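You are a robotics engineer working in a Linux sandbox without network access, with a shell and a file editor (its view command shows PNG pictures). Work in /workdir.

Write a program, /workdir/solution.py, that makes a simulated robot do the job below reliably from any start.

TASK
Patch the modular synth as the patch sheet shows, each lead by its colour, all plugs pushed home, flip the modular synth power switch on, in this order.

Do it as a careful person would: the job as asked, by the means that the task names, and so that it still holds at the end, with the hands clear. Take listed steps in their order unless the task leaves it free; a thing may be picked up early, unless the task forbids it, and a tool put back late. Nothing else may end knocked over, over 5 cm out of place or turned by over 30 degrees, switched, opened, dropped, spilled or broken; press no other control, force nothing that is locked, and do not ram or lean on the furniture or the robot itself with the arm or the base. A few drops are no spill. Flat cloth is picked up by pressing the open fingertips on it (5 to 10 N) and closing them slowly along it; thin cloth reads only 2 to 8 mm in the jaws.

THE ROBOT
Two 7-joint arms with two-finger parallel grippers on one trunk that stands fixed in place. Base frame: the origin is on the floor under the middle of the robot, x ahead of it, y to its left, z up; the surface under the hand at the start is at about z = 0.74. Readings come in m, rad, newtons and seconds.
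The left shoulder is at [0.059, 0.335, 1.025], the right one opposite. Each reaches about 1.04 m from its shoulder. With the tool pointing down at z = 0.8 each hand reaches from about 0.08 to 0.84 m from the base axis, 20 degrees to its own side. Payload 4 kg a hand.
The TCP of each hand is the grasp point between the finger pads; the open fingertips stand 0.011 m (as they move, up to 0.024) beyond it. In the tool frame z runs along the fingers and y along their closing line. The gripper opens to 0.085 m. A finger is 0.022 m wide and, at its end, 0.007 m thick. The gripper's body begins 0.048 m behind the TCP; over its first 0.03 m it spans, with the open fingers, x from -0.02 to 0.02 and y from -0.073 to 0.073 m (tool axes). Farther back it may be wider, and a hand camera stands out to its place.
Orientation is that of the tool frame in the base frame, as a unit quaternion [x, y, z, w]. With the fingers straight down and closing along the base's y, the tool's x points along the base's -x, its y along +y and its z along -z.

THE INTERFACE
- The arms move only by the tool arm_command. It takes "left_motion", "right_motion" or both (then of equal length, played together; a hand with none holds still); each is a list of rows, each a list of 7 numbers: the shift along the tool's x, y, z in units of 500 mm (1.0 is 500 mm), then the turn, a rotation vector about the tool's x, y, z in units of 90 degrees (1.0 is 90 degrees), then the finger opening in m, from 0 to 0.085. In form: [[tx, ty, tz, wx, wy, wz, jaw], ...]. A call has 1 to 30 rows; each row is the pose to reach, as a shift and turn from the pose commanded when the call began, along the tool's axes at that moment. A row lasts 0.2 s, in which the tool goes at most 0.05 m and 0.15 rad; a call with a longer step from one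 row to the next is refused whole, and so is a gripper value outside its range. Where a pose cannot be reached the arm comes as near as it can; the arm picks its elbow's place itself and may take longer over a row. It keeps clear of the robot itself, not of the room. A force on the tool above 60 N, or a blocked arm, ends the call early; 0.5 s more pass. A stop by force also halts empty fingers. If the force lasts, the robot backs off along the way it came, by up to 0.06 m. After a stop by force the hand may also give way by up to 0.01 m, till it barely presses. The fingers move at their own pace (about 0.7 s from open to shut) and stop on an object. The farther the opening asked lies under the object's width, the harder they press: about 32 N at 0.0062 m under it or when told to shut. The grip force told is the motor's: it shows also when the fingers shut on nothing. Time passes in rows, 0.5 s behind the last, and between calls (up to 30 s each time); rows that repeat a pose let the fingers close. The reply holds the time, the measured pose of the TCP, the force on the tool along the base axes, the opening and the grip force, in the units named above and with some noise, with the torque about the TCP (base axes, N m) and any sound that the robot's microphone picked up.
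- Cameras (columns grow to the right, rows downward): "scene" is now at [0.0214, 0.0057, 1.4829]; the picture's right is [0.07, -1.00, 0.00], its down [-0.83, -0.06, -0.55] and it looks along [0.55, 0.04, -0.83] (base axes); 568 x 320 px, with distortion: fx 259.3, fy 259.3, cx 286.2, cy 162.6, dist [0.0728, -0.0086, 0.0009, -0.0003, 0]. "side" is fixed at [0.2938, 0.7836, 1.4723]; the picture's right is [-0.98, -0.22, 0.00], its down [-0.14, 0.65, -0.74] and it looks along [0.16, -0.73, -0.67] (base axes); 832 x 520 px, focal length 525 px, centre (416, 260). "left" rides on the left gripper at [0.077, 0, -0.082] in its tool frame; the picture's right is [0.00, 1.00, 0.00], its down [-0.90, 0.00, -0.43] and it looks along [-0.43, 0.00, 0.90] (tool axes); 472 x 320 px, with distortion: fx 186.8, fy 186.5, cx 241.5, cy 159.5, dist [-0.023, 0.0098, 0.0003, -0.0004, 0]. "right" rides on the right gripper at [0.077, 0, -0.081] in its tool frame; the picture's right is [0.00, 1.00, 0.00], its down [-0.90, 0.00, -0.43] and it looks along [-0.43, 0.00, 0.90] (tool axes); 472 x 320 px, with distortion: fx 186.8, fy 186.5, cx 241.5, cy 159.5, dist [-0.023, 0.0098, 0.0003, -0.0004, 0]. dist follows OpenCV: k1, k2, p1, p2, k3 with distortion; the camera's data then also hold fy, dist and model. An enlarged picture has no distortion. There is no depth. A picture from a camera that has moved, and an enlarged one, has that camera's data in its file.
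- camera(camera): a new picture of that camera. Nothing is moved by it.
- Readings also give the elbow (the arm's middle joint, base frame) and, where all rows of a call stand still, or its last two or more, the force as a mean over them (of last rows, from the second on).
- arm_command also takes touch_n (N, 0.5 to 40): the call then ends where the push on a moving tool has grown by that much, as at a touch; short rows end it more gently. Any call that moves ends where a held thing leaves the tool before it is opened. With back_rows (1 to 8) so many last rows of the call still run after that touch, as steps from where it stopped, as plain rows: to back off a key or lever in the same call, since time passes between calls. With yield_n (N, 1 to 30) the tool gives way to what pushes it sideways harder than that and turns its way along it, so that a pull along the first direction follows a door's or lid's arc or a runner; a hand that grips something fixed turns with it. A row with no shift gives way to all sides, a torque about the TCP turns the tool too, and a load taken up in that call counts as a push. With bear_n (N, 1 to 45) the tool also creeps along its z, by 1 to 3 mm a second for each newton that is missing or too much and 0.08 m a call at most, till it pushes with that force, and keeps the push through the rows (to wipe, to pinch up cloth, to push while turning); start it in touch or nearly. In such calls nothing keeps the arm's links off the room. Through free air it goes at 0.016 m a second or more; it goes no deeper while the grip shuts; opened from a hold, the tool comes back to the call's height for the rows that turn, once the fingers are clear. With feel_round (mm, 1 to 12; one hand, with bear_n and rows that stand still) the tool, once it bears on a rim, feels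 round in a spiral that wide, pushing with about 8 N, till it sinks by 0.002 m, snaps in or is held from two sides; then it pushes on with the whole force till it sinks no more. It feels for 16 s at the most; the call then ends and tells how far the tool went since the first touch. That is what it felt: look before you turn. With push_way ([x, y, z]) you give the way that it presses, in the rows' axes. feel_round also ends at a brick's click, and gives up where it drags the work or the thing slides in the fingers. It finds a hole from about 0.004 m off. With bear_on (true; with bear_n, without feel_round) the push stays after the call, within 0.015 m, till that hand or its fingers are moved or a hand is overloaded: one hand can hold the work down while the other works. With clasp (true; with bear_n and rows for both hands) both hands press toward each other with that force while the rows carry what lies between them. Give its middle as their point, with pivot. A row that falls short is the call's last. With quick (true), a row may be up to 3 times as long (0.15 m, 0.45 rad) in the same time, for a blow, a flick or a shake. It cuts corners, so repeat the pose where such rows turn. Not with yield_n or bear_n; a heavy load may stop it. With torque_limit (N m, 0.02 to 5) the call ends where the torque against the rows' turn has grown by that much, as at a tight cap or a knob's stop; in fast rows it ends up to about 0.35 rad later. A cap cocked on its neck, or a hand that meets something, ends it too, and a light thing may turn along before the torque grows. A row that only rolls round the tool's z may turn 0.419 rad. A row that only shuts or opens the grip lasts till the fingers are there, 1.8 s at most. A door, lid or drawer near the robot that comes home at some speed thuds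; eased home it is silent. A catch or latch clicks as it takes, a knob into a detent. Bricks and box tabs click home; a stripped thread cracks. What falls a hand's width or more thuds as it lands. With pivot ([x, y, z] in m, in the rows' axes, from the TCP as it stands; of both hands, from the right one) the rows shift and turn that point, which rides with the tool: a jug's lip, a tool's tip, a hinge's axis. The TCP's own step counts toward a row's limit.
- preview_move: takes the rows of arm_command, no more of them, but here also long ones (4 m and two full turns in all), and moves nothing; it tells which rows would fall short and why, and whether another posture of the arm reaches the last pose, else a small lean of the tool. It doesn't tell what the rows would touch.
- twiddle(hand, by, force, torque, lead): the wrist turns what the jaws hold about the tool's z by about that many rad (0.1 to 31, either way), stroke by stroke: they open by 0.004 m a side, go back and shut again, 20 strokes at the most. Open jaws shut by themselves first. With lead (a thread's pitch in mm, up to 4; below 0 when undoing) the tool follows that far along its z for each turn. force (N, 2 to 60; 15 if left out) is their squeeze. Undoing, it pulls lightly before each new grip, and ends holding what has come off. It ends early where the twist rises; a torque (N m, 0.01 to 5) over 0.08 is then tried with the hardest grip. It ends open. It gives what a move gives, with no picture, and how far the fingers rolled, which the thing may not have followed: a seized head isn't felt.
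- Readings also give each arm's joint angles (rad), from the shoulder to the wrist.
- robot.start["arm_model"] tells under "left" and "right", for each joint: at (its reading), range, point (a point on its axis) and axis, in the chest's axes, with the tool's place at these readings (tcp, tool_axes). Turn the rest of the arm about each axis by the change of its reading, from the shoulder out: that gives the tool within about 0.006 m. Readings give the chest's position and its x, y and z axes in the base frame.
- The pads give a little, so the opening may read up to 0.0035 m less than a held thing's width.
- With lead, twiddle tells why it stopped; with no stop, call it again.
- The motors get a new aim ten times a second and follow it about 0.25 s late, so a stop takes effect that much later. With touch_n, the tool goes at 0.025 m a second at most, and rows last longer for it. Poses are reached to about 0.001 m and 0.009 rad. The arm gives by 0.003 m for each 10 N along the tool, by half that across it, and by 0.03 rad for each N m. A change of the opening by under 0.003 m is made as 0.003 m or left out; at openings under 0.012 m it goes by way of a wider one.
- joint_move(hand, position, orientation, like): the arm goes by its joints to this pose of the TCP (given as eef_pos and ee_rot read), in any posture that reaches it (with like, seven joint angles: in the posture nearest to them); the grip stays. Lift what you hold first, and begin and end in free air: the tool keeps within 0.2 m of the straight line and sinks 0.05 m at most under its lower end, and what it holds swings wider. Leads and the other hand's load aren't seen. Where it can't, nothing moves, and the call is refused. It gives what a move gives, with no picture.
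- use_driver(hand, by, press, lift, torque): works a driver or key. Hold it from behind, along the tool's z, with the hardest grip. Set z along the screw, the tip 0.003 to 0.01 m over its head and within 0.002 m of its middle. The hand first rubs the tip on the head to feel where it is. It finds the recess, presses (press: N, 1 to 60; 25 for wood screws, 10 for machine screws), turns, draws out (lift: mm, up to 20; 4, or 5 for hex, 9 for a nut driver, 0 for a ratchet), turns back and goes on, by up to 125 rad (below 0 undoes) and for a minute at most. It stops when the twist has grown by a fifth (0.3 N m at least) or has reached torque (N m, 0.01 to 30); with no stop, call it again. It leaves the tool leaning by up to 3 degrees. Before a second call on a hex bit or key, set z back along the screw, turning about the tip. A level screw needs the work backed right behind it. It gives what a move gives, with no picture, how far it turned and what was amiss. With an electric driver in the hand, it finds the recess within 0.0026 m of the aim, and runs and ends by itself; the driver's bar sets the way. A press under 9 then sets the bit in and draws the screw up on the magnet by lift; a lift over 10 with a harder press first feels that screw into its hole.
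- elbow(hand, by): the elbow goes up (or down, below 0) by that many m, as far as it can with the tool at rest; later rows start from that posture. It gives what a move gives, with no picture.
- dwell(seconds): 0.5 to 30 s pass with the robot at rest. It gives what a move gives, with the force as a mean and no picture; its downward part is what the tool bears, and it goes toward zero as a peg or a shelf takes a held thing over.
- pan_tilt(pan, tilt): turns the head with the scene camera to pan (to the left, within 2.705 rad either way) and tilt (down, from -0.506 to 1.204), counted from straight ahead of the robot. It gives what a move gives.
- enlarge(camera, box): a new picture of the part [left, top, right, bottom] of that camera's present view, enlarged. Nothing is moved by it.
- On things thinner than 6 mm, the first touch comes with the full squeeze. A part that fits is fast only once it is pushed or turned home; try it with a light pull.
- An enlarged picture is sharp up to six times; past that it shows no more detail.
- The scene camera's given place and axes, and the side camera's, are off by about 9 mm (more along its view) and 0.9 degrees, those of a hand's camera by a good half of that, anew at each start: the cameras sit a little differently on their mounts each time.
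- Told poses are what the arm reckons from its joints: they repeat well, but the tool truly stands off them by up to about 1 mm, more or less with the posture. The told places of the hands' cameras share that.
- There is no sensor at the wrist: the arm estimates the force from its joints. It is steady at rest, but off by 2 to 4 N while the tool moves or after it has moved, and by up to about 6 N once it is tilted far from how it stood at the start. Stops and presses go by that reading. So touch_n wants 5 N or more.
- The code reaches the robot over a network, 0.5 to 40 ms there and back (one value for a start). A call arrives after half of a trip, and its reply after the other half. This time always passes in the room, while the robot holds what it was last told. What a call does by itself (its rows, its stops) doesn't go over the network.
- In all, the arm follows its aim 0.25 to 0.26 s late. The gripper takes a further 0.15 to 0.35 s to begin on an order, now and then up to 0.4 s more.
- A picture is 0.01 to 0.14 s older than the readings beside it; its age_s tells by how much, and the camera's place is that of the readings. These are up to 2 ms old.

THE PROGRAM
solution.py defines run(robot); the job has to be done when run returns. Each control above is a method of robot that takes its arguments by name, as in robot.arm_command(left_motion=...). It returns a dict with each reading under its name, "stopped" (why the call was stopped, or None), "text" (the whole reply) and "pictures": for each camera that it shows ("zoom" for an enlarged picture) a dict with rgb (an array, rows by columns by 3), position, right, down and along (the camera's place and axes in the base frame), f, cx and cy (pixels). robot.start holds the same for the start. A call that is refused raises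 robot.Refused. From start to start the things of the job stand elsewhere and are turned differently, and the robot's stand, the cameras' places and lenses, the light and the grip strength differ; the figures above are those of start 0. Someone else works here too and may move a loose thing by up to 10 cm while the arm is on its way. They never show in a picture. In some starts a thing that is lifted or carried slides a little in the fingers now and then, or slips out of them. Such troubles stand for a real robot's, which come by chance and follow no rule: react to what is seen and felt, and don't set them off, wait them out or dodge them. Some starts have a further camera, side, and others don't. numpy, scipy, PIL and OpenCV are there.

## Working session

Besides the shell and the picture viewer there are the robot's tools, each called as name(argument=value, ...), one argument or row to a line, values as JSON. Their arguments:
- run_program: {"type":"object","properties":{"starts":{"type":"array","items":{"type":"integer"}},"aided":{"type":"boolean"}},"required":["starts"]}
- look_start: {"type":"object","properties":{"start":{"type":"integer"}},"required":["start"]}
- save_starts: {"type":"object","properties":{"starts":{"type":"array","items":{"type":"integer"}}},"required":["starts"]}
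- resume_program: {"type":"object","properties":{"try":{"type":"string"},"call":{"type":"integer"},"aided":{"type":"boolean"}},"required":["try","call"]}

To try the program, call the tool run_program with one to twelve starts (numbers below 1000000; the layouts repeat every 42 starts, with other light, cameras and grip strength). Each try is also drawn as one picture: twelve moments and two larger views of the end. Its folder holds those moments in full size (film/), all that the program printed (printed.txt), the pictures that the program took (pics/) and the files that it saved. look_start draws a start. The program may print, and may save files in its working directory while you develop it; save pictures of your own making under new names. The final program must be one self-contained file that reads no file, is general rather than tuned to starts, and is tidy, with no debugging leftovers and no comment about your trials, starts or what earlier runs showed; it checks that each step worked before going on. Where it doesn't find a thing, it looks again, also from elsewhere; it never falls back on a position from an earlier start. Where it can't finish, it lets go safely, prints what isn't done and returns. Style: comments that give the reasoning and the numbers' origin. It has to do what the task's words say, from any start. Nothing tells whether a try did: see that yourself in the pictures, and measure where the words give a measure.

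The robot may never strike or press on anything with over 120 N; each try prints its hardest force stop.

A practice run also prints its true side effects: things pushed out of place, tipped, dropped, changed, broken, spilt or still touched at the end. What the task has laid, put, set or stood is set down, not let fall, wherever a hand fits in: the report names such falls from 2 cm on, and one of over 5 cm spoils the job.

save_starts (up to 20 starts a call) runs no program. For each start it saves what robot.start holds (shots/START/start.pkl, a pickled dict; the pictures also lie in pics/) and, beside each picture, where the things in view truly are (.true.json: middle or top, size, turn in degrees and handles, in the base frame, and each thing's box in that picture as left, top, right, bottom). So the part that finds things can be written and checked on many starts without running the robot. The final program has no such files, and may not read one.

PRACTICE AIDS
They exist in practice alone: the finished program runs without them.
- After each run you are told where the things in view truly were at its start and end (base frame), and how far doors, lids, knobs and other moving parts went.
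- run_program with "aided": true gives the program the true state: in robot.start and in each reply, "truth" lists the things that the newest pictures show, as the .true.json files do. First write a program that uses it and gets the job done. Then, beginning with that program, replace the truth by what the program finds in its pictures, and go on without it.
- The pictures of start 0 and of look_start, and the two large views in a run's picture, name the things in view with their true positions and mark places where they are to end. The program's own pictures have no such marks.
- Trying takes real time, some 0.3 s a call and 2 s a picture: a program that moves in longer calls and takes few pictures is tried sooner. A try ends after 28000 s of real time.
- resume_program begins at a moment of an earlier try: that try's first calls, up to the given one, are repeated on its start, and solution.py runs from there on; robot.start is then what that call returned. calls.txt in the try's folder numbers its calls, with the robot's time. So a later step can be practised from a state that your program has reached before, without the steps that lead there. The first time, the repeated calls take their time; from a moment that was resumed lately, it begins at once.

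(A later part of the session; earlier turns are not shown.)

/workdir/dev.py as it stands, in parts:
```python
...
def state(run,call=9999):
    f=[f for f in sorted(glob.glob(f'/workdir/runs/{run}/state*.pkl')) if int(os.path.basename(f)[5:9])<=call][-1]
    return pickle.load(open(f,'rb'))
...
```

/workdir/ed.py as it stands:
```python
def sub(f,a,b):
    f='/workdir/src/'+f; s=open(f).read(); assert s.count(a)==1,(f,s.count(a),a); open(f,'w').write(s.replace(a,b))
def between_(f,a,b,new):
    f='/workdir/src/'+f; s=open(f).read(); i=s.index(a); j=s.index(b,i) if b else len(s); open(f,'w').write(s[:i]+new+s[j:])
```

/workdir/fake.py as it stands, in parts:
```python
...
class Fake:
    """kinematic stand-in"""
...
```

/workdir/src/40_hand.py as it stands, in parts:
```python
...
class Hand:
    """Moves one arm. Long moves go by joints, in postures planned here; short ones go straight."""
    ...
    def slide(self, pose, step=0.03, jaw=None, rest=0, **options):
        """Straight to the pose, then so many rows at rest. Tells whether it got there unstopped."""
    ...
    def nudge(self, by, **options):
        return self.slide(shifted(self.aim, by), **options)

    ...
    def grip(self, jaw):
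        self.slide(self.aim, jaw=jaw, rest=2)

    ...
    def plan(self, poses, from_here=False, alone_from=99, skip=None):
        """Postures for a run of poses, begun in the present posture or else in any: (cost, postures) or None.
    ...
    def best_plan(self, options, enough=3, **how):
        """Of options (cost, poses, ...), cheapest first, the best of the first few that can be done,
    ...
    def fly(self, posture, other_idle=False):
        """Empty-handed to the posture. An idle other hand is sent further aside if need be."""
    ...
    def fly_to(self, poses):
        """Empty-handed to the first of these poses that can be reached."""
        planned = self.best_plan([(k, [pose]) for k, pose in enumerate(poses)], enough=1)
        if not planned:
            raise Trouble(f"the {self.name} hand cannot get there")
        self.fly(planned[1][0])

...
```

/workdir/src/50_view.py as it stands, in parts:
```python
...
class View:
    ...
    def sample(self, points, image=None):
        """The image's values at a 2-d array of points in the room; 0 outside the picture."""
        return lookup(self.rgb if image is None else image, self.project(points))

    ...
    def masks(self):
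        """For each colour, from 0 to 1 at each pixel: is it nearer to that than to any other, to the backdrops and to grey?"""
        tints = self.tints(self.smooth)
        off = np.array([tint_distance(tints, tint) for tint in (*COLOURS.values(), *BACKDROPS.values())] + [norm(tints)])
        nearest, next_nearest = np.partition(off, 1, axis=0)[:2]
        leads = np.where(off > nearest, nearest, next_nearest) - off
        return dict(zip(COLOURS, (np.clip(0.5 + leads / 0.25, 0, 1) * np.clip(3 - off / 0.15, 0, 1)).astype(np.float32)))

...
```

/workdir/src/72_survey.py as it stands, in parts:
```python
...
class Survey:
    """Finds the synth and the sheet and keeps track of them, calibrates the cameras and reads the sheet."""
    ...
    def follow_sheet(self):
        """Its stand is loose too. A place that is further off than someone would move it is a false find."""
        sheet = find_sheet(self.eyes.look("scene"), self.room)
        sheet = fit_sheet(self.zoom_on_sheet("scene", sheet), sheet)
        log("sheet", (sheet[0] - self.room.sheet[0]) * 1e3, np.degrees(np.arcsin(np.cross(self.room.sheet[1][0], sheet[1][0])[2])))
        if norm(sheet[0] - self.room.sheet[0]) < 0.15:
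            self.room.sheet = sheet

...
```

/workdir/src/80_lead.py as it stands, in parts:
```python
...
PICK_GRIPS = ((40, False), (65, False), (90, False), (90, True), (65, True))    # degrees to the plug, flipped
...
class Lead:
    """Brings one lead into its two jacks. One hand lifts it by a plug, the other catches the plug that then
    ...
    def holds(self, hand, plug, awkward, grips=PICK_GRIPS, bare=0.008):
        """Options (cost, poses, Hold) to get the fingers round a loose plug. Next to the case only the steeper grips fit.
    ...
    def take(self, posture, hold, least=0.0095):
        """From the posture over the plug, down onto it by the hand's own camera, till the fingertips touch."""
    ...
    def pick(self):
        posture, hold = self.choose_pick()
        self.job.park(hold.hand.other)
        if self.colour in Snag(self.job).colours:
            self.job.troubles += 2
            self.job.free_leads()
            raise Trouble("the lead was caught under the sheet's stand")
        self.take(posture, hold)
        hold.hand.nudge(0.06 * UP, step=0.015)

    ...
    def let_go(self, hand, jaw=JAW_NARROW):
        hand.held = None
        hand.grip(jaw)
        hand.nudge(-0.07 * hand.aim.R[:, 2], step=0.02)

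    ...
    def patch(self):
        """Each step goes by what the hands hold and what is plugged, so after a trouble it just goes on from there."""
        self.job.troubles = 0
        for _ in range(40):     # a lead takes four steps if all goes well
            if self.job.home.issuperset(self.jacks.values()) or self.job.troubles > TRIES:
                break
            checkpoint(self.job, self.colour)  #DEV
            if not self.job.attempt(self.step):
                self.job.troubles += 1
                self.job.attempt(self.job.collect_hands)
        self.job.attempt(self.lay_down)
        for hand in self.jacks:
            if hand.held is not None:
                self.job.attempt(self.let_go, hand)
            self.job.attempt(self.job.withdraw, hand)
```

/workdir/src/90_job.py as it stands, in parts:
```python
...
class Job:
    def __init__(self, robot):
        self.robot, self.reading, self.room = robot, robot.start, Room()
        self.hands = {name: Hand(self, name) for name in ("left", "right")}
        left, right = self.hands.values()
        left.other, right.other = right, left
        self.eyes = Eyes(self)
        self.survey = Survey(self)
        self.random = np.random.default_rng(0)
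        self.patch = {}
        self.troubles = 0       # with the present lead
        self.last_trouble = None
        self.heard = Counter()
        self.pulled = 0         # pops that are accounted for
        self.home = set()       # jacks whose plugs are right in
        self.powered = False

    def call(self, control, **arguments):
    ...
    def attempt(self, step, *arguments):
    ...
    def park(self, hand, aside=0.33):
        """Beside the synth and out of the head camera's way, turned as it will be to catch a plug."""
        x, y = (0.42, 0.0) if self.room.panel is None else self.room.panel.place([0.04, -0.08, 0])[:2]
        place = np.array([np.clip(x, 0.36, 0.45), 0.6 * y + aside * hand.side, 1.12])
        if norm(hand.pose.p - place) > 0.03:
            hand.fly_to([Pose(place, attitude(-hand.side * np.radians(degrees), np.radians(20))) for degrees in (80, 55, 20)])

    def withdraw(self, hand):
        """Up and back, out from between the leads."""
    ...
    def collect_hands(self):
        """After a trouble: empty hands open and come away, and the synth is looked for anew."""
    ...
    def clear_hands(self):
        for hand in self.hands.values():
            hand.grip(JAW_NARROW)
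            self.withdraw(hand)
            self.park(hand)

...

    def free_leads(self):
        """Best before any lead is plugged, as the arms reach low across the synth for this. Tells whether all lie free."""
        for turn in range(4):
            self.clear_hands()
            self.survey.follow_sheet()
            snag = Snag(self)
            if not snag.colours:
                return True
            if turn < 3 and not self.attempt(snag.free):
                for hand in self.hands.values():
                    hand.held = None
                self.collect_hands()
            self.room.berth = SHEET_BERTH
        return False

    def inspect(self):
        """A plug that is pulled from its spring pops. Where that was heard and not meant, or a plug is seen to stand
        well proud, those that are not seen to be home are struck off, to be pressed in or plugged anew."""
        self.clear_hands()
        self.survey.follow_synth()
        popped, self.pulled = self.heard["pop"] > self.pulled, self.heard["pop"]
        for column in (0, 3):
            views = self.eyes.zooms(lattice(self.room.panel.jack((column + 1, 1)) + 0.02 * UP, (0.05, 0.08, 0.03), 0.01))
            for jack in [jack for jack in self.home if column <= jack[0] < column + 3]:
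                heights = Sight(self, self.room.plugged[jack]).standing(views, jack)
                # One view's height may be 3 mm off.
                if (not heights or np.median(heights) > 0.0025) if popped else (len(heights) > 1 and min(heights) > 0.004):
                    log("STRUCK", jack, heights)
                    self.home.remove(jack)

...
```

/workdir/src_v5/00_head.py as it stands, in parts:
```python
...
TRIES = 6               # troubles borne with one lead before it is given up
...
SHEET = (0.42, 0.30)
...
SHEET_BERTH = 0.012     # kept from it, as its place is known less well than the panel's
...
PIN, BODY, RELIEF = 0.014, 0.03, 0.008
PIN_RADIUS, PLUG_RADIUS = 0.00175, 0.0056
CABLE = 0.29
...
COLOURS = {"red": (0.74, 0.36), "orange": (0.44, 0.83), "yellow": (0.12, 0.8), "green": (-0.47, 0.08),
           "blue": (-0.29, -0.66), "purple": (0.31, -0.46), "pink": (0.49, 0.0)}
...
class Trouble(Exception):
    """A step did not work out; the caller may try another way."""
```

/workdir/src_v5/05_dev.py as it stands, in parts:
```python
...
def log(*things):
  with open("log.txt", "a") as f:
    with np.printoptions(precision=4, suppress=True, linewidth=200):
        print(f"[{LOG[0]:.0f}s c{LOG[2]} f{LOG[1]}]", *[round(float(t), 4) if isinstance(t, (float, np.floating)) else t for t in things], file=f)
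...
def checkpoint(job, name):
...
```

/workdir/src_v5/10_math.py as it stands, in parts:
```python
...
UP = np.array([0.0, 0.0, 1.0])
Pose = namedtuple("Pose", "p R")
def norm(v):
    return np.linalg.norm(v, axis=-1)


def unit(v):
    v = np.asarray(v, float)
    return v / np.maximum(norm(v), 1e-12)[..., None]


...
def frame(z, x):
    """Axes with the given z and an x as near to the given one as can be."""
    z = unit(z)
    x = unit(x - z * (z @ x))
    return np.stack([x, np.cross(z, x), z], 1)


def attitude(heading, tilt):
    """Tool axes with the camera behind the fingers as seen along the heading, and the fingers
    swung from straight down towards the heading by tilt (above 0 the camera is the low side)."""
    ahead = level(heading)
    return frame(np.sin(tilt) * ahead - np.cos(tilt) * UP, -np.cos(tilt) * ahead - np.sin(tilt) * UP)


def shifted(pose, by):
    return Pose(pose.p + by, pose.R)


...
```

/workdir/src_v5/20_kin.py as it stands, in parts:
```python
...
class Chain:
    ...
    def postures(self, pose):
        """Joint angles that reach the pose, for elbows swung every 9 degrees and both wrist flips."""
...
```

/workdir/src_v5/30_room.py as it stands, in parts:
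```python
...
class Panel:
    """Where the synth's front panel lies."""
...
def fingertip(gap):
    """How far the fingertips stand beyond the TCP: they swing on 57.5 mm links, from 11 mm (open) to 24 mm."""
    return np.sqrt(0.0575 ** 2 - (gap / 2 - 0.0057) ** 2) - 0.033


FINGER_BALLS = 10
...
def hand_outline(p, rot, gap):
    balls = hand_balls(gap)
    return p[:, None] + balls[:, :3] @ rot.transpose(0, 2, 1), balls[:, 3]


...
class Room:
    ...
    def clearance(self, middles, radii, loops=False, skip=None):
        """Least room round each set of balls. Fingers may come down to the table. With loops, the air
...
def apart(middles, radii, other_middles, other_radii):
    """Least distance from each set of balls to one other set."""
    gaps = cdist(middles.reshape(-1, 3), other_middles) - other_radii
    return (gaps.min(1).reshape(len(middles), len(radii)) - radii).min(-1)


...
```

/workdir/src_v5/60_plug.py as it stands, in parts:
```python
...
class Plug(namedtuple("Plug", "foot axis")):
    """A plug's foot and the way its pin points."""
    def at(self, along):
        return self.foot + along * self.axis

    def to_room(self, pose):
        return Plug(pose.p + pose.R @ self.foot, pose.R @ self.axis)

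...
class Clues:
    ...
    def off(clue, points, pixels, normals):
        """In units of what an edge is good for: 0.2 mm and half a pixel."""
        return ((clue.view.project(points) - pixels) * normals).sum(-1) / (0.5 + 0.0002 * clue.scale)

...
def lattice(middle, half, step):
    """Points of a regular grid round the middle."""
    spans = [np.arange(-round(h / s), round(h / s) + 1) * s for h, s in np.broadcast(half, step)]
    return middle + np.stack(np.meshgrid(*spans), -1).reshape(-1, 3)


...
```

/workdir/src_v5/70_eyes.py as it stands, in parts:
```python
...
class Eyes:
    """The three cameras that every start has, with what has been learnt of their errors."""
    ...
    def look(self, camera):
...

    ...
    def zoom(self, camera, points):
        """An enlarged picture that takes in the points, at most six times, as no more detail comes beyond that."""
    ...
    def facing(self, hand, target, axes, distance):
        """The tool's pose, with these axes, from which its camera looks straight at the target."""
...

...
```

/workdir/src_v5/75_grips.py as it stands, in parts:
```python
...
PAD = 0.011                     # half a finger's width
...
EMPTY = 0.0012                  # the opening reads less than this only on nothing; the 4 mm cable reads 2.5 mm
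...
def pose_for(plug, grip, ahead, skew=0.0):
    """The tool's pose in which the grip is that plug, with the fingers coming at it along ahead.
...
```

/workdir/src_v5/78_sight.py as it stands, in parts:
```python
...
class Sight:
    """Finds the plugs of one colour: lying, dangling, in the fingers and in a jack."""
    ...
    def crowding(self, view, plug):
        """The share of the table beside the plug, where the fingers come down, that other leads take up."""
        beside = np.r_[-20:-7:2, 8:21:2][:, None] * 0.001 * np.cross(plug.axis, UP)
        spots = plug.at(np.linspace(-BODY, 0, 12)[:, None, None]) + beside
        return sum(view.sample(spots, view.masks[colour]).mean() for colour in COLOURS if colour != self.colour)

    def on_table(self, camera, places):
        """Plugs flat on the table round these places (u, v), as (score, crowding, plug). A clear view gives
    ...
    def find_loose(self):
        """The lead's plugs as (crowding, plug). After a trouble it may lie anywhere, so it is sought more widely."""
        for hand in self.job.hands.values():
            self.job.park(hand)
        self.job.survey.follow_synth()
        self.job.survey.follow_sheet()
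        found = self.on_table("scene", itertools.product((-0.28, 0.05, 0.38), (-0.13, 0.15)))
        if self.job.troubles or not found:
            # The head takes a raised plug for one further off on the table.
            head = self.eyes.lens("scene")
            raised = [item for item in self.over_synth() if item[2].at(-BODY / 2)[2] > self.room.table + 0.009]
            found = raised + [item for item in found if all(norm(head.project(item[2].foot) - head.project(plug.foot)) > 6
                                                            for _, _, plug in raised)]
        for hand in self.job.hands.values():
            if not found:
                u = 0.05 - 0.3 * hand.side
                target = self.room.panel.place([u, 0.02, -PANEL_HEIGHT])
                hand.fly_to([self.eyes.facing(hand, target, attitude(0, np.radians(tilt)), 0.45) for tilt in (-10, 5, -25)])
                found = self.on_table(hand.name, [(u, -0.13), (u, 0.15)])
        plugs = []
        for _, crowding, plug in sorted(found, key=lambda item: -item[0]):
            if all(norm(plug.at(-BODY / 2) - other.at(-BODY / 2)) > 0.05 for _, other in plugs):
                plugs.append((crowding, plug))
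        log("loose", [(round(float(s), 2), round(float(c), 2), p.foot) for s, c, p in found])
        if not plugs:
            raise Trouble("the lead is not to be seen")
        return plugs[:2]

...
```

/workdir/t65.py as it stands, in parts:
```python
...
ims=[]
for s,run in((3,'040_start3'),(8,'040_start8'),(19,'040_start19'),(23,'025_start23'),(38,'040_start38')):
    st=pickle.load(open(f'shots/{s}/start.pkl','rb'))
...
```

View /workdir/v/a.png

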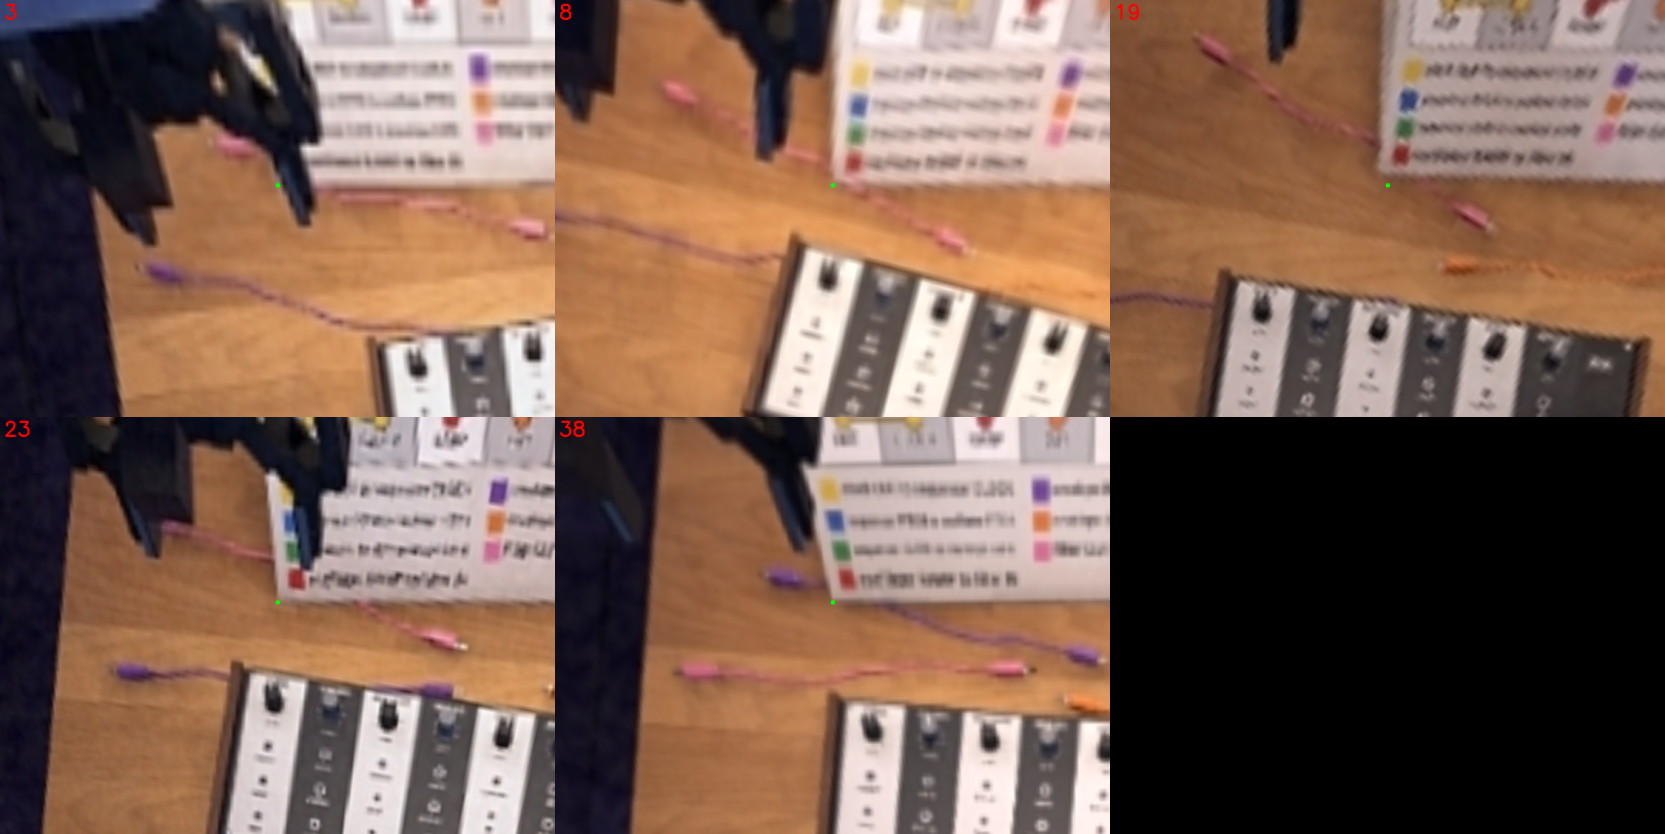

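```bash
cd /workdir; rm -rf src_v6; cp -r src src_v6; cat > src/85_snag.py <<'E'
# ---------------------------------------------------------------- a lead under the sheet's stand

CLAMP = 0.05            # how far out from the stand's corner a hand finds room beside the one that stops the stand
LAID = 0.135            # as far out as a plug's rear is laid, since the table may end a hand's length from the stand
LEANING_GRIPS = ((90, False), (90, True), (115, False), (115, True), (140, False), (140, True))


class Snag:
    """The sheet's stand may be set down on a lead, which is then pinched in the seam between its board and its base
    plate with 10 to 30 N of friction, while the stand itself slides at 2 N and would be tipped over by lifting the lead.
    Pulled by one end, the cable only runs through as through an eyelet. So both strands are laid out past the corner
    and clamped together, and the bight is drawn along the seam and out, while the other hand stops the board's edge.
    Spots are counted from that corner, at a lying cable's height: out along the seam, to the front, and up."""

    def __init__(self, job):
        self.job, self.room = job, job.room
        self.lead, self.depth = None, 0.0       # the cable crosses the seam so far inside the corner
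        for self.puller in job.hands.values():
            self.stopper = self.puller.other
            self.colours = self.crossing(job.patch)
            if self.colours:
                break

    @property
    def axes(self):
        along, _, face = self.room.sheet[1]
        return np.array([-self.puller.side * along, unit(face * [1, 1, 0]), UP])

    def place(self, spots):
        return self.room.sheet[0] + (np.asarray(spots) + [SHEET[0] / 2, 0, -0.003]) @ self.axes

    def local(self, points):
        return (points - self.place([0, 0, 0])) @ self.axes.T

    def tail(self, plug):
        """The cable it takes from the crossing to a plug; it leaves the plug straight for a finger's width."""
        return norm(plug.at(-BODY - 2 * PAD) - self.place([-self.depth, 0, 0])) + 2 * PAD

    # -- seeing it

    def strip(self, colours, out, front):
        """Each colour's mask on the table over these ranges, by rows along the longer one."""
        spots = np.stack(np.broadcast_arrays(np.arange(*out, 0.001)[:, None], np.arange(*front, 0.001), 0), -1)
        spots = self.place(spots if len(spots) < spots.shape[1] else spots.transpose(1, 0, 2))
        view = self.job.eyes.zoom("scene", spots.reshape(-1, 3))
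        return {colour: view.sample(spots, view.masks[colour]) for colour in colours}

    def emerging(self, colours):
        """Those of the colours that come out from behind the corner."""
        strips = self.strip(colours, (0.012, 0.022), (-0.1, 0.004))
        log("emerging", {c: round(float(m.max(1).mean()), 2) for c, m in strips.items()})
        return [colour for colour, mask in strips.items() if mask.max(1).mean() > 0.6]

    def crossing(self, colours):
        """Those that also go in under the board's front. A thin cable's blurred edges pass for the neighbouring
        colour too; its plug will settle that."""
        colours = self.emerging(colours)
        strips = self.strip(colours, (-0.2, 0), (0.002, 0.007)) if colours else {}
        strips = {colour: mask for colour, mask in strips.items() if mask.max(1).mean() > 0.6}
        if strips:
            inside = np.max(list(strips.values()), (0, 1))[::-1]
            self.depth = 0.001 * (inside > 0.8 * inside.max()).argmax()
            log("crossing", list(strips), self.depth)
        return list(strips)

    def plugs(self):
        """The outer plug, which lies further back, and the inner one. Near the board they may show only to the hand's camera."""
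        hand, found = self.puller, {colour: [] for colour in self.colours}
        for camera, near in itertools.product(("scene", hand.name), self.place([(0.08, -0.02, 0), (-0.14, 0.04, 0)])):
            if camera != "scene":
                hand.fly_to([self.job.eyes.facing(hand, near, attitude(-hand.side * np.radians(turn), np.radians(tilt)), 0.3)
                             for turn in (20, 0, 40) for tilt in (45, 60, 30)])
            for colour, plugs in found.items():
                for _, _, plug in Sight(self.job, colour).on_table(camera, [self.room.panel.local(near)[:2]]):
                    if len(plugs) < 2 and all(norm(plug.foot - other.foot) > 0.01 for other in plugs):
                        plugs.append(plug)
                plugs.sort(key=lambda plug: self.local(plug.foot)[1])
                if len(plugs) == 2 and (len(found) == 1 or self.local(plugs[0].foot)[1] < 0):
                    self.colours, self.lead = [colour], Lead(self.job, colour, self.job.patch[colour])
                    return plugs
        raise Trouble("a plug of the lead under the stand is not to be seen")

    def strands(self):
        """How far to the front the hindmost and the foremost strand lie where they are to be clamped."""
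        mask = self.strip(self.colours, (CLAMP - 0.002, CLAMP + 0.002), (-0.08, 0.06))[self.colours[0]].mean(0)
        return 0.001 * np.flatnonzero(mask > 0.5 * mask.max())[[0, -1]] - 0.08 if mask.max() > 0.5 else np.array([-0.025, 0.025])

    # -- planning

    def stops(self):
        """Options (cost, poses) for the stopper's shut fingers to reach 20 mm past the board's edge. They come round it high
        and wide, where there is room, and end low: there they stand near the line of the pull and the stand does not swing round."""
        (out, front, _), up, options = self.axes, self.room.sheet[1][1], []
        for turn, tilt in itertools.product((0, 15, 30, 45), (45, 55, 35, 65)):
            axes = attitude(np.arctan2(front[1], front[0]) + self.puller.side * np.radians(turn), -np.radians(tilt))
            pose = Pose(self.place([0.015, 0, 0]) + 0.036 * up - (fingertip(0) - 0.02) * axes[:, 2], axes)
            wide = shifted(pose, 0.02 * up + 0.012 * out)
            near = shifted(wide, -0.04 * axes[:, 2])
            poses = [shifted(near, 0.05 * (front - out) + 0.04 * UP), near, wide, shifted(pose, 0.02 * up), pose]
            planned = self.stopper.plan(poses[:3], alone_from=0, skip="sheet")
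            if planned and len(self.stopper.chain.postures(pose)):
                options.append((turn / 6 + 0.3 * planned[0], poses))
        return options

    def beside(self, stops, pose):
        """Those of the stops that leave room for the puller's hand at the pose; the tighter, the dearer."""
        middles, radii = hand_outline(pose.p[None], pose.R[None], 2 * PLUG_RADIUS)
        rooms = [apart(*hand_outline(np.array([p.p for p in poses]), np.array([p.R for p in poses]), 0), middles[0], radii).min()
                 for _, poses in stops]
        return [(cost + 300 * max(0, 0.015 - room), poses) for (cost, poses), room in zip(stops, rooms) if room > 0]

    def grips(self, hand, plug, to_haul):
        """From the body the pads slide off at 24 N; shut on the sleeve behind it, they bear on its shoulder."""
        on_body = [(cost + 8 * to_haul, *rest) for cost, *rest in self.lead.holds(hand, plug, True, PICK_GRIPS[:2] + LEANING_GRIPS)]
        return on_body + (self.lead.holds(hand, plug, True, bare=BODY + 0.003) if to_haul else [])

    def round_crossing(self, angle, length, roll, rise=0.0):
        """(plug, the fingers' way at it) for a plug just over the table, or risen, that points away from the crossing
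        at that angle from the way out towards the front, with so much cable. With roll the tool leans towards the robot."""
        out, front, _ = self.axes
        way, rise = np.cos(angle) * out + np.sin(angle) * front, rise * abs(np.sin(angle))
        root = self.place([-self.depth, 0, 0.006 + 0.012 * roll]) + (length - 2 * PAD) * (np.cos(rise) * way + np.sin(rise) * UP)
        ahead = -np.cos(roll) * UP - np.sin(roll) * front
        axis = unit(way - ahead * (way @ ahead))
        return Plug(root + (2 * PAD + BODY) * axis, axis), ahead

    def swings(self, plug, end):
        """Options (cost, course) to take the plug round the crossing to the angle end, over the synth if that is in the way.
        The cable keeps 8 mm of slack, so as not to drag the stand."""
        x, y, _ = self.local(plug.at(-BODY / 2))
        angles = np.linspace(np.arctan2(y, x + self.depth), end, 5)[1:]
        length = self.tail(plug) - 0.008
        lengths = np.linspace(length, min(length, self.depth + LAID), 5)[1:]
        options = []
        for roll, rise in itertools.product((0, 0.3, 0.55), (0.3, 0.8, 1.2)):
            course = [self.round_crossing(angle, length, roll, rise) for angle, length in zip(angles, lengths)]
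            bodies = np.array([on_way.at(np.linspace(-BODY, PIN, FINGER_BALLS)[:, None]) for on_way, _ in course])
            options.append((2 * roll + rise + 300 * max(0, 0.008 - self.room.clearance(bodies, PLUG_RADIUS).min()), course))
        return options

    # -- doing it

    def take_along(self, hand, options):
        """Of options (cost, the poses to the plug, Hold, poses with it), do the best; but for the poses after the fourth."""
        options = [(cost, come + [shifted(come[1], 0.012 * UP)] + poses, hold) for cost, come, hold, poses in options
                   if len(hand.chain.postures(poses[-1]))]
        planned = hand.best_plan(options, alone_from=0, skip="sheet")
        if not planned:
            raise Trouble("the lead under the stand cannot be reached")
        _, postures, (_, poses, hold) = planned
        log("take", hand.name, planned[0], *hold[2:], poses[-1].R[:, 2])
        self.lead.take(postures[0], hold, EMPTY)
        hand.nudge(0.012 * UP)
        for pose in poses[3:7]:
            hand.slide(pose, step=0.012)

    def leave(self, hand):
        self.lead.let_go(hand)
        self.job.withdraw(hand)

    def haul(self, hand, way, limit, done):
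        """In steps of 12 mm till done(travel, pull), within that force; then take the load off."""
        start, unloaded, other_start, pull = hand.pose.p, hand.force, hand.other.pose.p, 0
        for _ in range(25):
            moved = hand.nudge(0.012 * way, step=0.004, rest=2)
            travel, pull = (hand.pose.p - start - hand.other.pose.p + other_start) @ way, (unloaded - hand.force) @ way
            log("pull", travel, round(pull, 1), hand.gap, hand.other.force @ self.axes.T)
            if done(travel, pull) or not moved or pull > limit:
                break
        self.job.eyes.zoom("scene", lattice(self.place([0, 0, 0]), (0.1, 0.25, 0.02), 0.02))  #DEV
        self.job.eyes.look(hand.other.name)  #DEV
        hand.nudge(-0.0015 * max(pull, 0) * way)        # the two arms give 1.5 mm a newton

    def haul_out(self, limit, done):
        """The puller hauls along the seam, a little backwards to stay clear of it, while the other hand stops the board."""
        hand = self.stopper
        self.job.survey.follow_sheet()
        planned = hand.best_plan([(cost, poses[:3], poses) for cost, poses in self.beside(self.stops(), self.puller.pose)],
                                 1, alone_from=1, skip="sheet")
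        if not planned:
            raise Trouble("the stand cannot be stopped")
        poses = planned[2][2]
        log("stop", planned[2][0], poses[-1].R[:, 2])
        hand.fly(planned[1][0])
        hand.grip(0)
        for pose in poses[1:]:
            hand.slide(pose, step=0.012)
        checkpoint(self.job, "stopped")  #DEV
        try:
            self.haul(self.puller, unit([1, -0.04, 0]) @ self.axes, limit, done)
        finally:
            for pose in poses[-2::-1]:
                hand.slide(pose, step=0.015)
            self.job.withdraw(hand)
            self.job.park(hand)

    def lay(self, plug, angle):
        self.take_along(self.puller, [(cost + more, come, hold, [pose_for(on_way, hold.grip, ahead) for on_way, ahead in course])
                                      for (cost, come, hold), (more, course)
                                      in itertools.product(self.grips(self.puller, plug, False), self.swings(plug, angle))])
        self.leave(self.puller)

    def lengthen_outer(self, plug, by):
        hand, stops, options = self.puller, self.stops(), []
        for (cost, come, hold), (more, course) in itertools.product(self.grips(hand, plug, True), self.swings(plug, -0.08)[::3]):
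            poses = [pose_for(on_way, hold.grip, ahead) for on_way, ahead in course]
            more += min((stop[0] for stop in self.beside(stops, poses[-1])), default=np.inf)
            if more < np.inf:
                options.append((cost + more, come, hold, poses + [shifted(poses[-1], (by + 0.03) * self.axes[0])]))
        self.take_along(hand, options)
        self.haul_out(33, lambda travel, pull: travel > by + 0.015)     # the slack and the stop's play come first
        self.leave(hand)

    def lengthen_inner(self, plug, by):
        """The hands trade parts: one pinches the board by its edge, 20 mm deep, the other draws cable through to the front."""
        hand, pincher, options = self.stopper, self.puller, []
        for (cost, come, hold), angle in itertools.product(self.grips(hand, plug, True), np.radians((135, 150))):
            course = [self.round_crossing(angle, self.tail(plug) + more, 0.3, 0.1) for more in (-0.008,) * 4 + (by + 0.02,)]
            options.append((cost + 4 * angle, come, hold, [pose_for(on_way, hold.grip, ahead) for on_way, ahead in course]))
        self.take_along(hand, options)
        self.job.survey.follow_sheet()
        _, up, face = self.room.sheet[1]
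        options = []
        for tilt, side in itertools.product(np.radians((35, 50, 20)), (1, -1)):
            ahead = -np.cos(tilt) * self.axes[0] - np.sin(tilt) * up
            pose = Pose(self.place([-0.02, 0, 0]) + 0.045 * up - fingertip(0) * ahead, frame(ahead, side * np.cross(face, ahead)))
            options.append((len(options) / 4, [shifted(pose, -0.1 * ahead), shifted(pose, -0.05 * ahead)], pose))
        planned = pincher.best_plan(options, skip="sheet")
        if not planned:
            raise Trouble("the stand cannot be held")
        _, postures, (_, come, pose) = planned
        pincher.fly(postures[0])
        pincher.grip(0.036)
        pincher.slide(pose, step=0.015)
        pincher.grip(0)
        log("pinch", pincher.gap, pincher.force, pose.R[:, 2])
        try:
            if pincher.gap > EMPTY:
                self.haul(hand, unit(hand.held.to_room(hand.pose).axis * [1, 1, 0]), 33, lambda travel, pull: travel > by + 0.008)
        finally:
            pincher.grip(0.036)
            pincher.slide(come[0])
        self.leave(hand)

    def draw_out(self, strands):
        """The tool leans outwards, away from the stopper; where it cannot reach so, also towards the robot."""
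        hand, (out, front, _), stops, options = self.puller, self.axes, self.stops(), []
        jaw = min(np.ptp(strands) + 0.03, 0.085)
        for lean, skew, side in itertools.product((0.9, 0.7), (0, 0.25, 0.5), (1, -1)):
            away = np.cos(skew) * out + np.sin(skew) * front
            axes = frame(-np.cos(lean) * UP - np.sin(lean) * away, side * UP)
            corner = axes @ [-side * PAD, 0, fingertip(jaw)]        # the fingertips' lowest
            pose, shut = (Pose(self.place([CLAMP, y, -0.002]) - corner, axes) for y in (strands.mean(), -0.004))
            cost = min((stop[0] for stop in self.beside(stops, shut)), default=99) + 6 * skew
            options.append((cost, [shifted(pose, 0.08 * UP), shifted(pose, 0.008 * UP), shifted(shut, 0.008 * UP + 0.1 * out)], pose))
        planned = hand.best_plan(options, skip="sheet")
        if not planned:
            raise Trouble("the lead under the stand cannot be reached")
        _, postures, (_, poses, pose) = planned
        log("clamp", planned[0], strands, pose.R[:, 2])
        hand.grip(jaw)
        hand.fly(postures[0])
        hand.slide(poses[1])
        self.job.eyes.look(hand.name)  #DEV
        hand.slide(shifted(pose, -0.008 * UP), touch_n=6)
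        hand.nudge(0.0012 * UP)
        for narrower in np.r_[jaw - 0.012:0.018:-0.012, 0]:     # back off as the closing fingertips come forward
            hand.nudge((fingertip(hand.jaw) - fingertip(narrower)) * pose.R[:, 2], jaw=narrower, rest=2)
        log("both", hand.gap, hand.force)
        self.job.eyes.look(hand.name)  #DEV
        if not EMPTY < hand.gap < 0.0095:
            raise Trouble("the fingers missed the strands")
        hand.nudge(0.001 * UP - (0.004 + strands.mean()) * front, step=0.008)
        start = hand.aim
        self.haul_out(45, lambda travel, pull: travel > self.depth + (0.04 if pull < 6 else 0.09))
        self.job.survey.follow_sheet()
        # Back from the table's end, and once it is free, clear of the stand.
        aside = 0.0 * front if self.emerging(self.colours) else 0.03 * front + 0.006 * UP
        hand.nudge(aside, step=0.01)
        hand.slide(shifted(start, aside), step=0.012)
        self.leave(hand)

    def step(self):
        outer, inner = self.plugs()
        outer_reach, inner_reach = (self.local(plug.at(-BODY))[0] for plug in (outer, inner))
        log("plugs", self.colours, self.local(outer.at(-BODY)), self.local(inner.at(-BODY)), self.depth, self.tail(outer), self.tail(inner))
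        if inner_reach > CLAMP + 0.015:
            strands = self.strands()
            if np.ptp(strands) < 0.055:
                return self.draw_out(strands)
            return self.lay(inner, 0.1) if strands.mean() > 0 else self.lay(outer, -0.1)
        if inner_reach < 0:
            self.crossing(self.colours)
        enough = min(self.depth + CLAMP + 0.035, CABLE / 2)     # for a strand to be clamped short of its plug
        if self.tail(inner) < enough - 0.01:
            self.lengthen_inner(inner, enough + 0.01 - self.tail(inner))
        elif self.tail(inner) > self.depth + LAID + 0.03 and outer_reach < LAID - 0.02:
            self.lengthen_outer(outer, min(self.tail(inner) - enough - 0.02, self.depth + LAID - self.tail(outer)))
        else:
            self.lay(inner, 0.1)

    def free(self):
        """Each step goes by where the plugs are seen to lie; three or four do it. Tells whether the lead came free."""
        for _ in range(8):
            if not self.colours:
                break
            self.room.berth = 0
            checkpoint(self.job, "snag")  #DEV
            if not self.job.attempt(self.step):
                for hand in self.job.hands.values():
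                    hand.held = None
                self.job.collect_hands()
            self.job.clear_hands()
            self.room.berth = SHEET_BERTH
            self.job.survey.follow_sheet()
            self.colours = self.emerging(self.colours)
        return not self.colours


E
python - <<'E'
from ed import *
between_('90_job.py','    def free_leads(self):','    def inspect(self):','''    def free_leads(self):
        """Best before any lead is plugged, as the arms reach low across the synth for this."""
        self.clear_hands()
        self.survey.follow_sheet()
        snag = Snag(self)
        try:
            snag.free()
        finally:
            self.caught.update(snag.colours)

''')
sub('90_job.py','''        self.powered = False
''','''        self.caught = set()     # leads that could not be got out from under the sheet's stand
        self.powered = False
''')
sub('80_lead.py','''            self.job.troubles += 2
            self.job.free_leads()
''','''            self.job.free_leads()
''')
sub('80_lead.py','or self.job.troubles > TRIES:','or self.job.troubles > TRIES or self.colour in self.job.caught:')
sub('78_sight.py','for colour in COLOURS if colour != self.colour)','for colour in COLOURS)')
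sub('78_sight.py','that other leads take up."""','that leads take up."""')
sub('78_sight.py','> 0.05 for _, other in plugs)','> 0.01 for _, other in plugs)')
E
cat ed.py; sed -n '/def free_leads/,/def inspect/p' src/90_job.py; cat n0.py build.sh resume.sh
```

```text
def sub(f,a,b):
    f='/workdir/src/'+f; s=open(f).read(); assert s.count(a)==1,(f,s.count(a),a); open(f,'w').write(s.replace(a,b))
def between_(f,a,b,new):
    f='/workdir/src/'+f; s=open(f).read(); i=s.index(a); j=s.index(b,i) if b else len(s); open(f,'w').write(s[:i]+new+s[j:])
    def free_leads(self):
        """Best before any lead is plugged, as the arms reach low across the synth for this."""
        self.clear_hands()
        self.survey.follow_sheet()
        snag = Snag(self)
        try:
            snag.free()
        finally:
            self.caught.update(snag.colours)

    def inspect(self):
N_LEADS = 0
#!/bin/sh
# build.sh [extra files]: concatenates src/ (and extras) into solution.py
cd /workdir && cat src/[0-9]*.py "$@" > solution.py && python -m py_compile solution.py
#!/bin/sh
# resume.sh RUN CALL [extra.py]: builds solution.py with the state last saved at or before that call
cd /workdir; f=$(ls runs/$1/state*.pkl | awk -F'state' -v c=$2 'substr($2,1,4)+0<=c' | tail -1); c=$2; shift; shift
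./build.sh "$@"; python -c "import zlib,base64,pickle;s=pickle.load(open('$f','rb'));s['call']=$c;print('STATE = '+repr(base64.b64encode(zlib.compress(pickle.dumps(s)))))" >> solution.py; echo $f
```

```bash
cd /workdir; wc -l src/85_snag.py; grep -n "caught" src/*.py | cut -c1-160; grep -n "LOOP\|other_idle" src/*.py | cut -c1-160
```

```text
319 src/85_snag.py
src/80_lead.py:121:            raise Trouble("the lead was caught under the sheet's stand")
src/80_lead.py:445:            if self.job.home.issuperset(self.jacks.values()) or self.job.troubles > TRIES or self.colour in self.job.caught:
src/90_job.py:32:        self.caught = set()     # leads that could not be got out from under the sheet's stand
src/90_job.py:114:            self.caught.update(snag.colours)
src/40_hand.py:175:    def fly(self, posture, other_idle=False):
src/40_hand.py:178:        if not way and other_idle:
src/80_lead.py:4:LOOP = 0.165            # how high a plugged lead may arch over the panel: its plug and nearly half its cable
src/80_lead.py:5:HANG = LOOP + 0.227     # of a held plug that points straight down, so that the other one dangles above those loops
src/80_lead.py:103:        hand.fly(posture, other_idle=True)
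src/80_lead.py:145:        lift = (LOOP - self.room.panel.local(plug.foot)[2]) * UP
```

```bash
cd /workdir; export OMP_NUM_THREADS=1; cat > t66.py <<'E'
from fake import *
import dev,time
G=Snag.free.__globals__
# layout: (run, apparent depth, outer rear (out,front), outer angle, inner rear, inner angle)
D={3:('040_start3',.036,(.04,-.035),-15,(-.255,.04),165),8:('040_start8',.015,(.15,-.09),-28,(-.11,.05),150),19:('040_start19',.04,(.17,-.135),-35,(-.08,.025),148),
   23:('025_start23',.086,(.10,-.075),-15,(-.16,.035),160),38:('040_start38',.048,(.04,-.025),-10,(-.255,.055),168)}
def setup(s):
    run,d,o,oa,i,ia=D[s]
    st=state(run,60) if s!=23 else state(run)
    F=Fake(s); j=Job(F); j.room.panel=Panel(*st['panel']); foot,axes=st['sheet']; foot=foot.copy(); foot[2]=j.room.table+.005; j.room.sheet=(foot,axes)
    j.clear_hands(); j.patch={'pink':[(4,2),(5,0)]}
    Snag.crossing=lambda s,c:['pink']
    S=Snag(j); S.depth=d; S.lead=Lead(j,'pink',j.patch['pink'])
    def mk(r,a):
        ax=np.array([np.cos(np.radians(a)),np.sin(np.radians(a)),0])@S.axes
        return Plug(S.place([*r,.0036])+BODY*ax,ax)
    S.P=[mk(o,oa),mk(i,ia)]; S.done=False
    return F,j,S
def take(self,posture,hold,least=0):
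    hand=hold.hand; hand.fly(posture,True); hand.slide(pose_for(hold.plug,hold.grip,hold.ahead,hold.skew)); hand.grip(.011); hand.held=hold.grip
    S.k=[p is hold.plug for p in S.P].index(True)
Lead.take=take
def leave(self,hand):
    if hand.held is not None:
        p=hand.held.to_room(hand.pose); S.P[S.k]=Plug(np.r_[p.foot[:2],S.P[0].foot[2]],unit(p.axis*[1,1,0]))
        o=S.P[1-S.k]; over=S.tail(S.P[0])+S.tail(S.P[1])-CABLE
        if over>0: S.P[1-S.k]=Plug(o.foot-over*o.axis,o.axis)
    else: S.done=True
    self.lead.let_go(hand); self.job.withdraw(hand)
Snag.leave=leave
def haul(self,hand,way,limit,done):
    t=0
    while not done(t,0): hand.nudge(.012*way); t+=.012
    hand.nudge(-.015*way)
Snag.haul=haul
Snag.plugs=lambda s:s.P
Snag.emerging=lambda s,c:[] if S.done else ['pink']
def strands(s):
    ys=[s.local(p.at(-BODY))[1]*(CLAMP+s.depth)/(s.local(p.at(-BODY))[0]+s.depth) for p in s.P]
    return np.array([min(ys),max(ys)+.01])
Snag.strands=strands
Hand.check_hold=lambda s:None
_g=Hand.gap; Hand.gap=property(lambda s:.008 if s.jaw==0 and s.held is None else _g.fget(s))
Survey.follow_sheet=Survey.follow_synth=lambda s:None
G['log']=lambda *a:print('  ',*[np.round(x,3) if isinstance(x,(float,np.ndarray)) else (np.round(x.foot,3),np.round(x.axis,2)) if isinstance(x,Plug) else x for x in a]) if a[0] in('take','stop','clamp','TROUBLE','pinch','plugs') else None
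G['checkpoint']=lambda *a:None
Eyes.zoom=Eyes.look=lambda *a:None
for s in map(int,sys.argv[1:]):
    F,j,S=setup(s); print('==',s); t=time.time()
    print(j.attempt(S.free),S.done,round(time.time()-t),'s cpu',round(F.t))
E
(timeout 500 python t66.py 3 38 > v/o1.txt 2>&1 &  timeout 500 python t66.py 8 19 23 > v/o2.txt 2>&1; wait); cat v/o1.txt v/o2.txt | cut -c1-220
```

```text
Traceback (most recent call last):
  File "/workdir/t66.py", line 49, in <module>
    F,j,S=setup(s); print('==',s); t=time.time()
          ~~~~~^^^
  File "/workdir/t66.py", line 10, in setup
    F=Fake(s); j=Job(F); j.room.panel=Panel(*st['panel']); foot,axes=st['sheet']; foot=foot.copy(); foot[2]=j.room.table+.005; j.room.sheet=(foot,axes)
                 ~~~^^^
  File "/workdir/src/90_job.py", line 20, in __init__
    self.hands = {name: Hand(self, name) for name in ("left", "right")}
                        ~~~~^^^^^^^^^^^^
  File "/workdir/src/40_hand.py", line 11, in __init__
    self.jaw = min(self.gap, 0.085)
                   ^^^^^^^^
  File "/workdir/t66.py", line 43, in <lambda>
    _g=Hand.gap; Hand.gap=property(lambda s:.008 if s.jaw==0 and s.held is None else _g.fget(s))
                                                    ^^^^^
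AttributeError: 'Hand' object has no attribute 'jaw'
Traceback (most recent call last):
  File "/workdir/t66.py", line 49, in <module>
    F,j,S=setup(s); print('==',s); t=time.time()
          ~~~~~^^^
  File "/workdir/t66.py", line 10, in setup
    F=Fake(s); j=Job(F); j.room.panel=Panel(*st['panel']); foot,axes=st['sheet']; foot=foot.copy(); foot[2]=j.room.table+.005; j.room.sheet=(foot,axes)
                 ~~~^^^
  File "/workdir/src/90_job.py", line 20, in __init__
    self.hands = {name: Hand(self, name) for name in ("left", "right")}
                        ~~~~^^^^^^^^^^^^
  File "/workdir/src/40_hand.py", line 11, in __init__
    self.jaw = min(self.gap, 0.085)
                   ^^^^^^^^
  File "/workdir/t66.py", line 43, in <lambda>
    _g=Hand.gap; Hand.gap=property(lambda s:.008 if s.jaw==0 and s.held is None else _g.fget(s))
                                                    ^^^^^
AttributeError: 'Hand' object has no attribute 'jaw'
```

```bash
cd /workdir; export OMP_NUM_THREADS=1; sed -i 's/\.008 if s.jaw==0 and/.008 if getattr(s,"jaw",1)==0 and/' t66.py
(timeout 500 python t66.py 3 38 > v/o1.txt 2>&1 &  timeout 500 python t66.py 8 19 23 > v/o2.txt 2>&1; wait); cat v/o1.txt v/o2.txt | cut -c1-220
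```

```text
== 3
   plugs ['pink'] [ 0.04  -0.035  0.004] [-0.255  0.04   0.004] 0.036 0.084 0.223
   TROUBLE the lead under the stand cannot be reached
   plugs ['pink'] [ 0.04  -0.035  0.004] [-0.255  0.04   0.004] 0.036 0.084 0.223
   TROUBLE the lead under the stand cannot be reached
   plugs ['pink'] [ 0.04  -0.035  0.004] [-0.255  0.04   0.004] 0.036 0.084 0.223
   TROUBLE the lead under the stand cannot be reached
   plugs ['pink'] [ 0.04  -0.035  0.004] [-0.255  0.04   0.004] 0.036 0.084 0.223
   TROUBLE the lead under the stand cannot be reached
   plugs ['pink'] [ 0.04  -0.035  0.004] [-0.255  0.04   0.004] 0.036 0.084 0.223
   TROUBLE the lead under the stand cannot be reached
   plugs ['pink'] [ 0.04  -0.035  0.004] [-0.255  0.04   0.004] 0.036 0.084 0.223
   TROUBLE the lead under the stand cannot be reached
   plugs ['pink'] [ 0.04  -0.035  0.004] [-0.255  0.04   0.004] 0.036 0.084 0.223
   TROUBLE the lead under the stand cannot be reached
   plugs ['pink'] [ 0.04  -0.035  0.004] [-0.255  0.04   0.004] 0.036 0.084 0.223
   TROUBLE the lead under the stand cannot be reached
True False 3 s cpu 39
== 38
   plugs ['pink'] [ 0.04  -0.025  0.004] [-0.255  0.055  0.004] 0.048 0.092 0.214
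   take left 17.571 (array([0.016, 0.   , 0.017]), array([ 0.91,  0.  , -0.42])) [-0. -0. -1.] 0 0.022 [-0.002 -0.423 -0.906]
   stop 7.27 [ 0.856  0.299 -0.423]
   short left [ 0.0179  0.0168  0.07    0.0725 -0.141  -0.0573] [-0.3979  1.3274  0.0009  0.0349 -0.4815  2.042  -1.4197]
   plugs ['pink'] [ 0.104 -0.009  0.004] [-0.18   0.039  0.004] 0.048 0.153 0.137
   take left 2.976 (array([0.019, 0.   , 0.02 ]), array([1., 0., 0.])) [ 0.  0. -1.] 0 0.022 [-0.  0. -1.]
   plugs ['pink'] [ 0.104 -0.009  0.004] [0.081 0.013 0.004] 0.048 0.153 0.129
   clamp 7.57 [-0.006  0.02 ] [ 0.048 -0.642 -0.765]
   stop 4.883 [ 0.856  0.299 -0.423]
True True 5 s cpu 171
== 8
   plugs ['pink'] [ 0.15  -0.09   0.004] [-0.11   0.05   0.004] 0.015 0.188 0.107
   take left 5.289 (array([0.016, 0.   , 0.032]), array([0.91, 0.  , 0.42])) [ 0.  0. -1.] 0 0.022 [ 0.134  0.46  -0.878]
   plugs ['pink'] [ 0.15  -0.09   0.004] [0.083 0.01  0.004] 0.015 0.188 0.099
   clamp 3.511 [-0.035  0.016] [ 0.167 -0.765 -0.622]
   stop 0.391 [ 0.8    0.174 -0.574]
True True 2 s cpu 109
Traceback (most recent call last):
  File "/workdir/t66.py", line 49, in <module>
    F,j,S=setup(s); print('==',s); t=time.time()
          ~~~~~^^^
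  File "/workdir/t66.py", line 9, in setup
    st=state(run,60) if s!=23 else state(run)
       ~~~~~^^^^^^^^
  File "/workdir/dev.py", line 30, in state
    f=[f for f in sorted(glob.glob(f'/workdir/runs/{run}/state*.pkl')) if int(os.path.basename(f)[5:9])<=call][-1]
      ~~~~~~~~~~~~~~~~~~~~~~~~~~~~~~~~~~~~~~~~~~~~~~~~~~~~~~~~~~~~~~~~~~~~~~~~~~~~~~~~~~~~~~~~~~~~~~~~~~~~~~~~^^^^
IndexError: list index out of range
```

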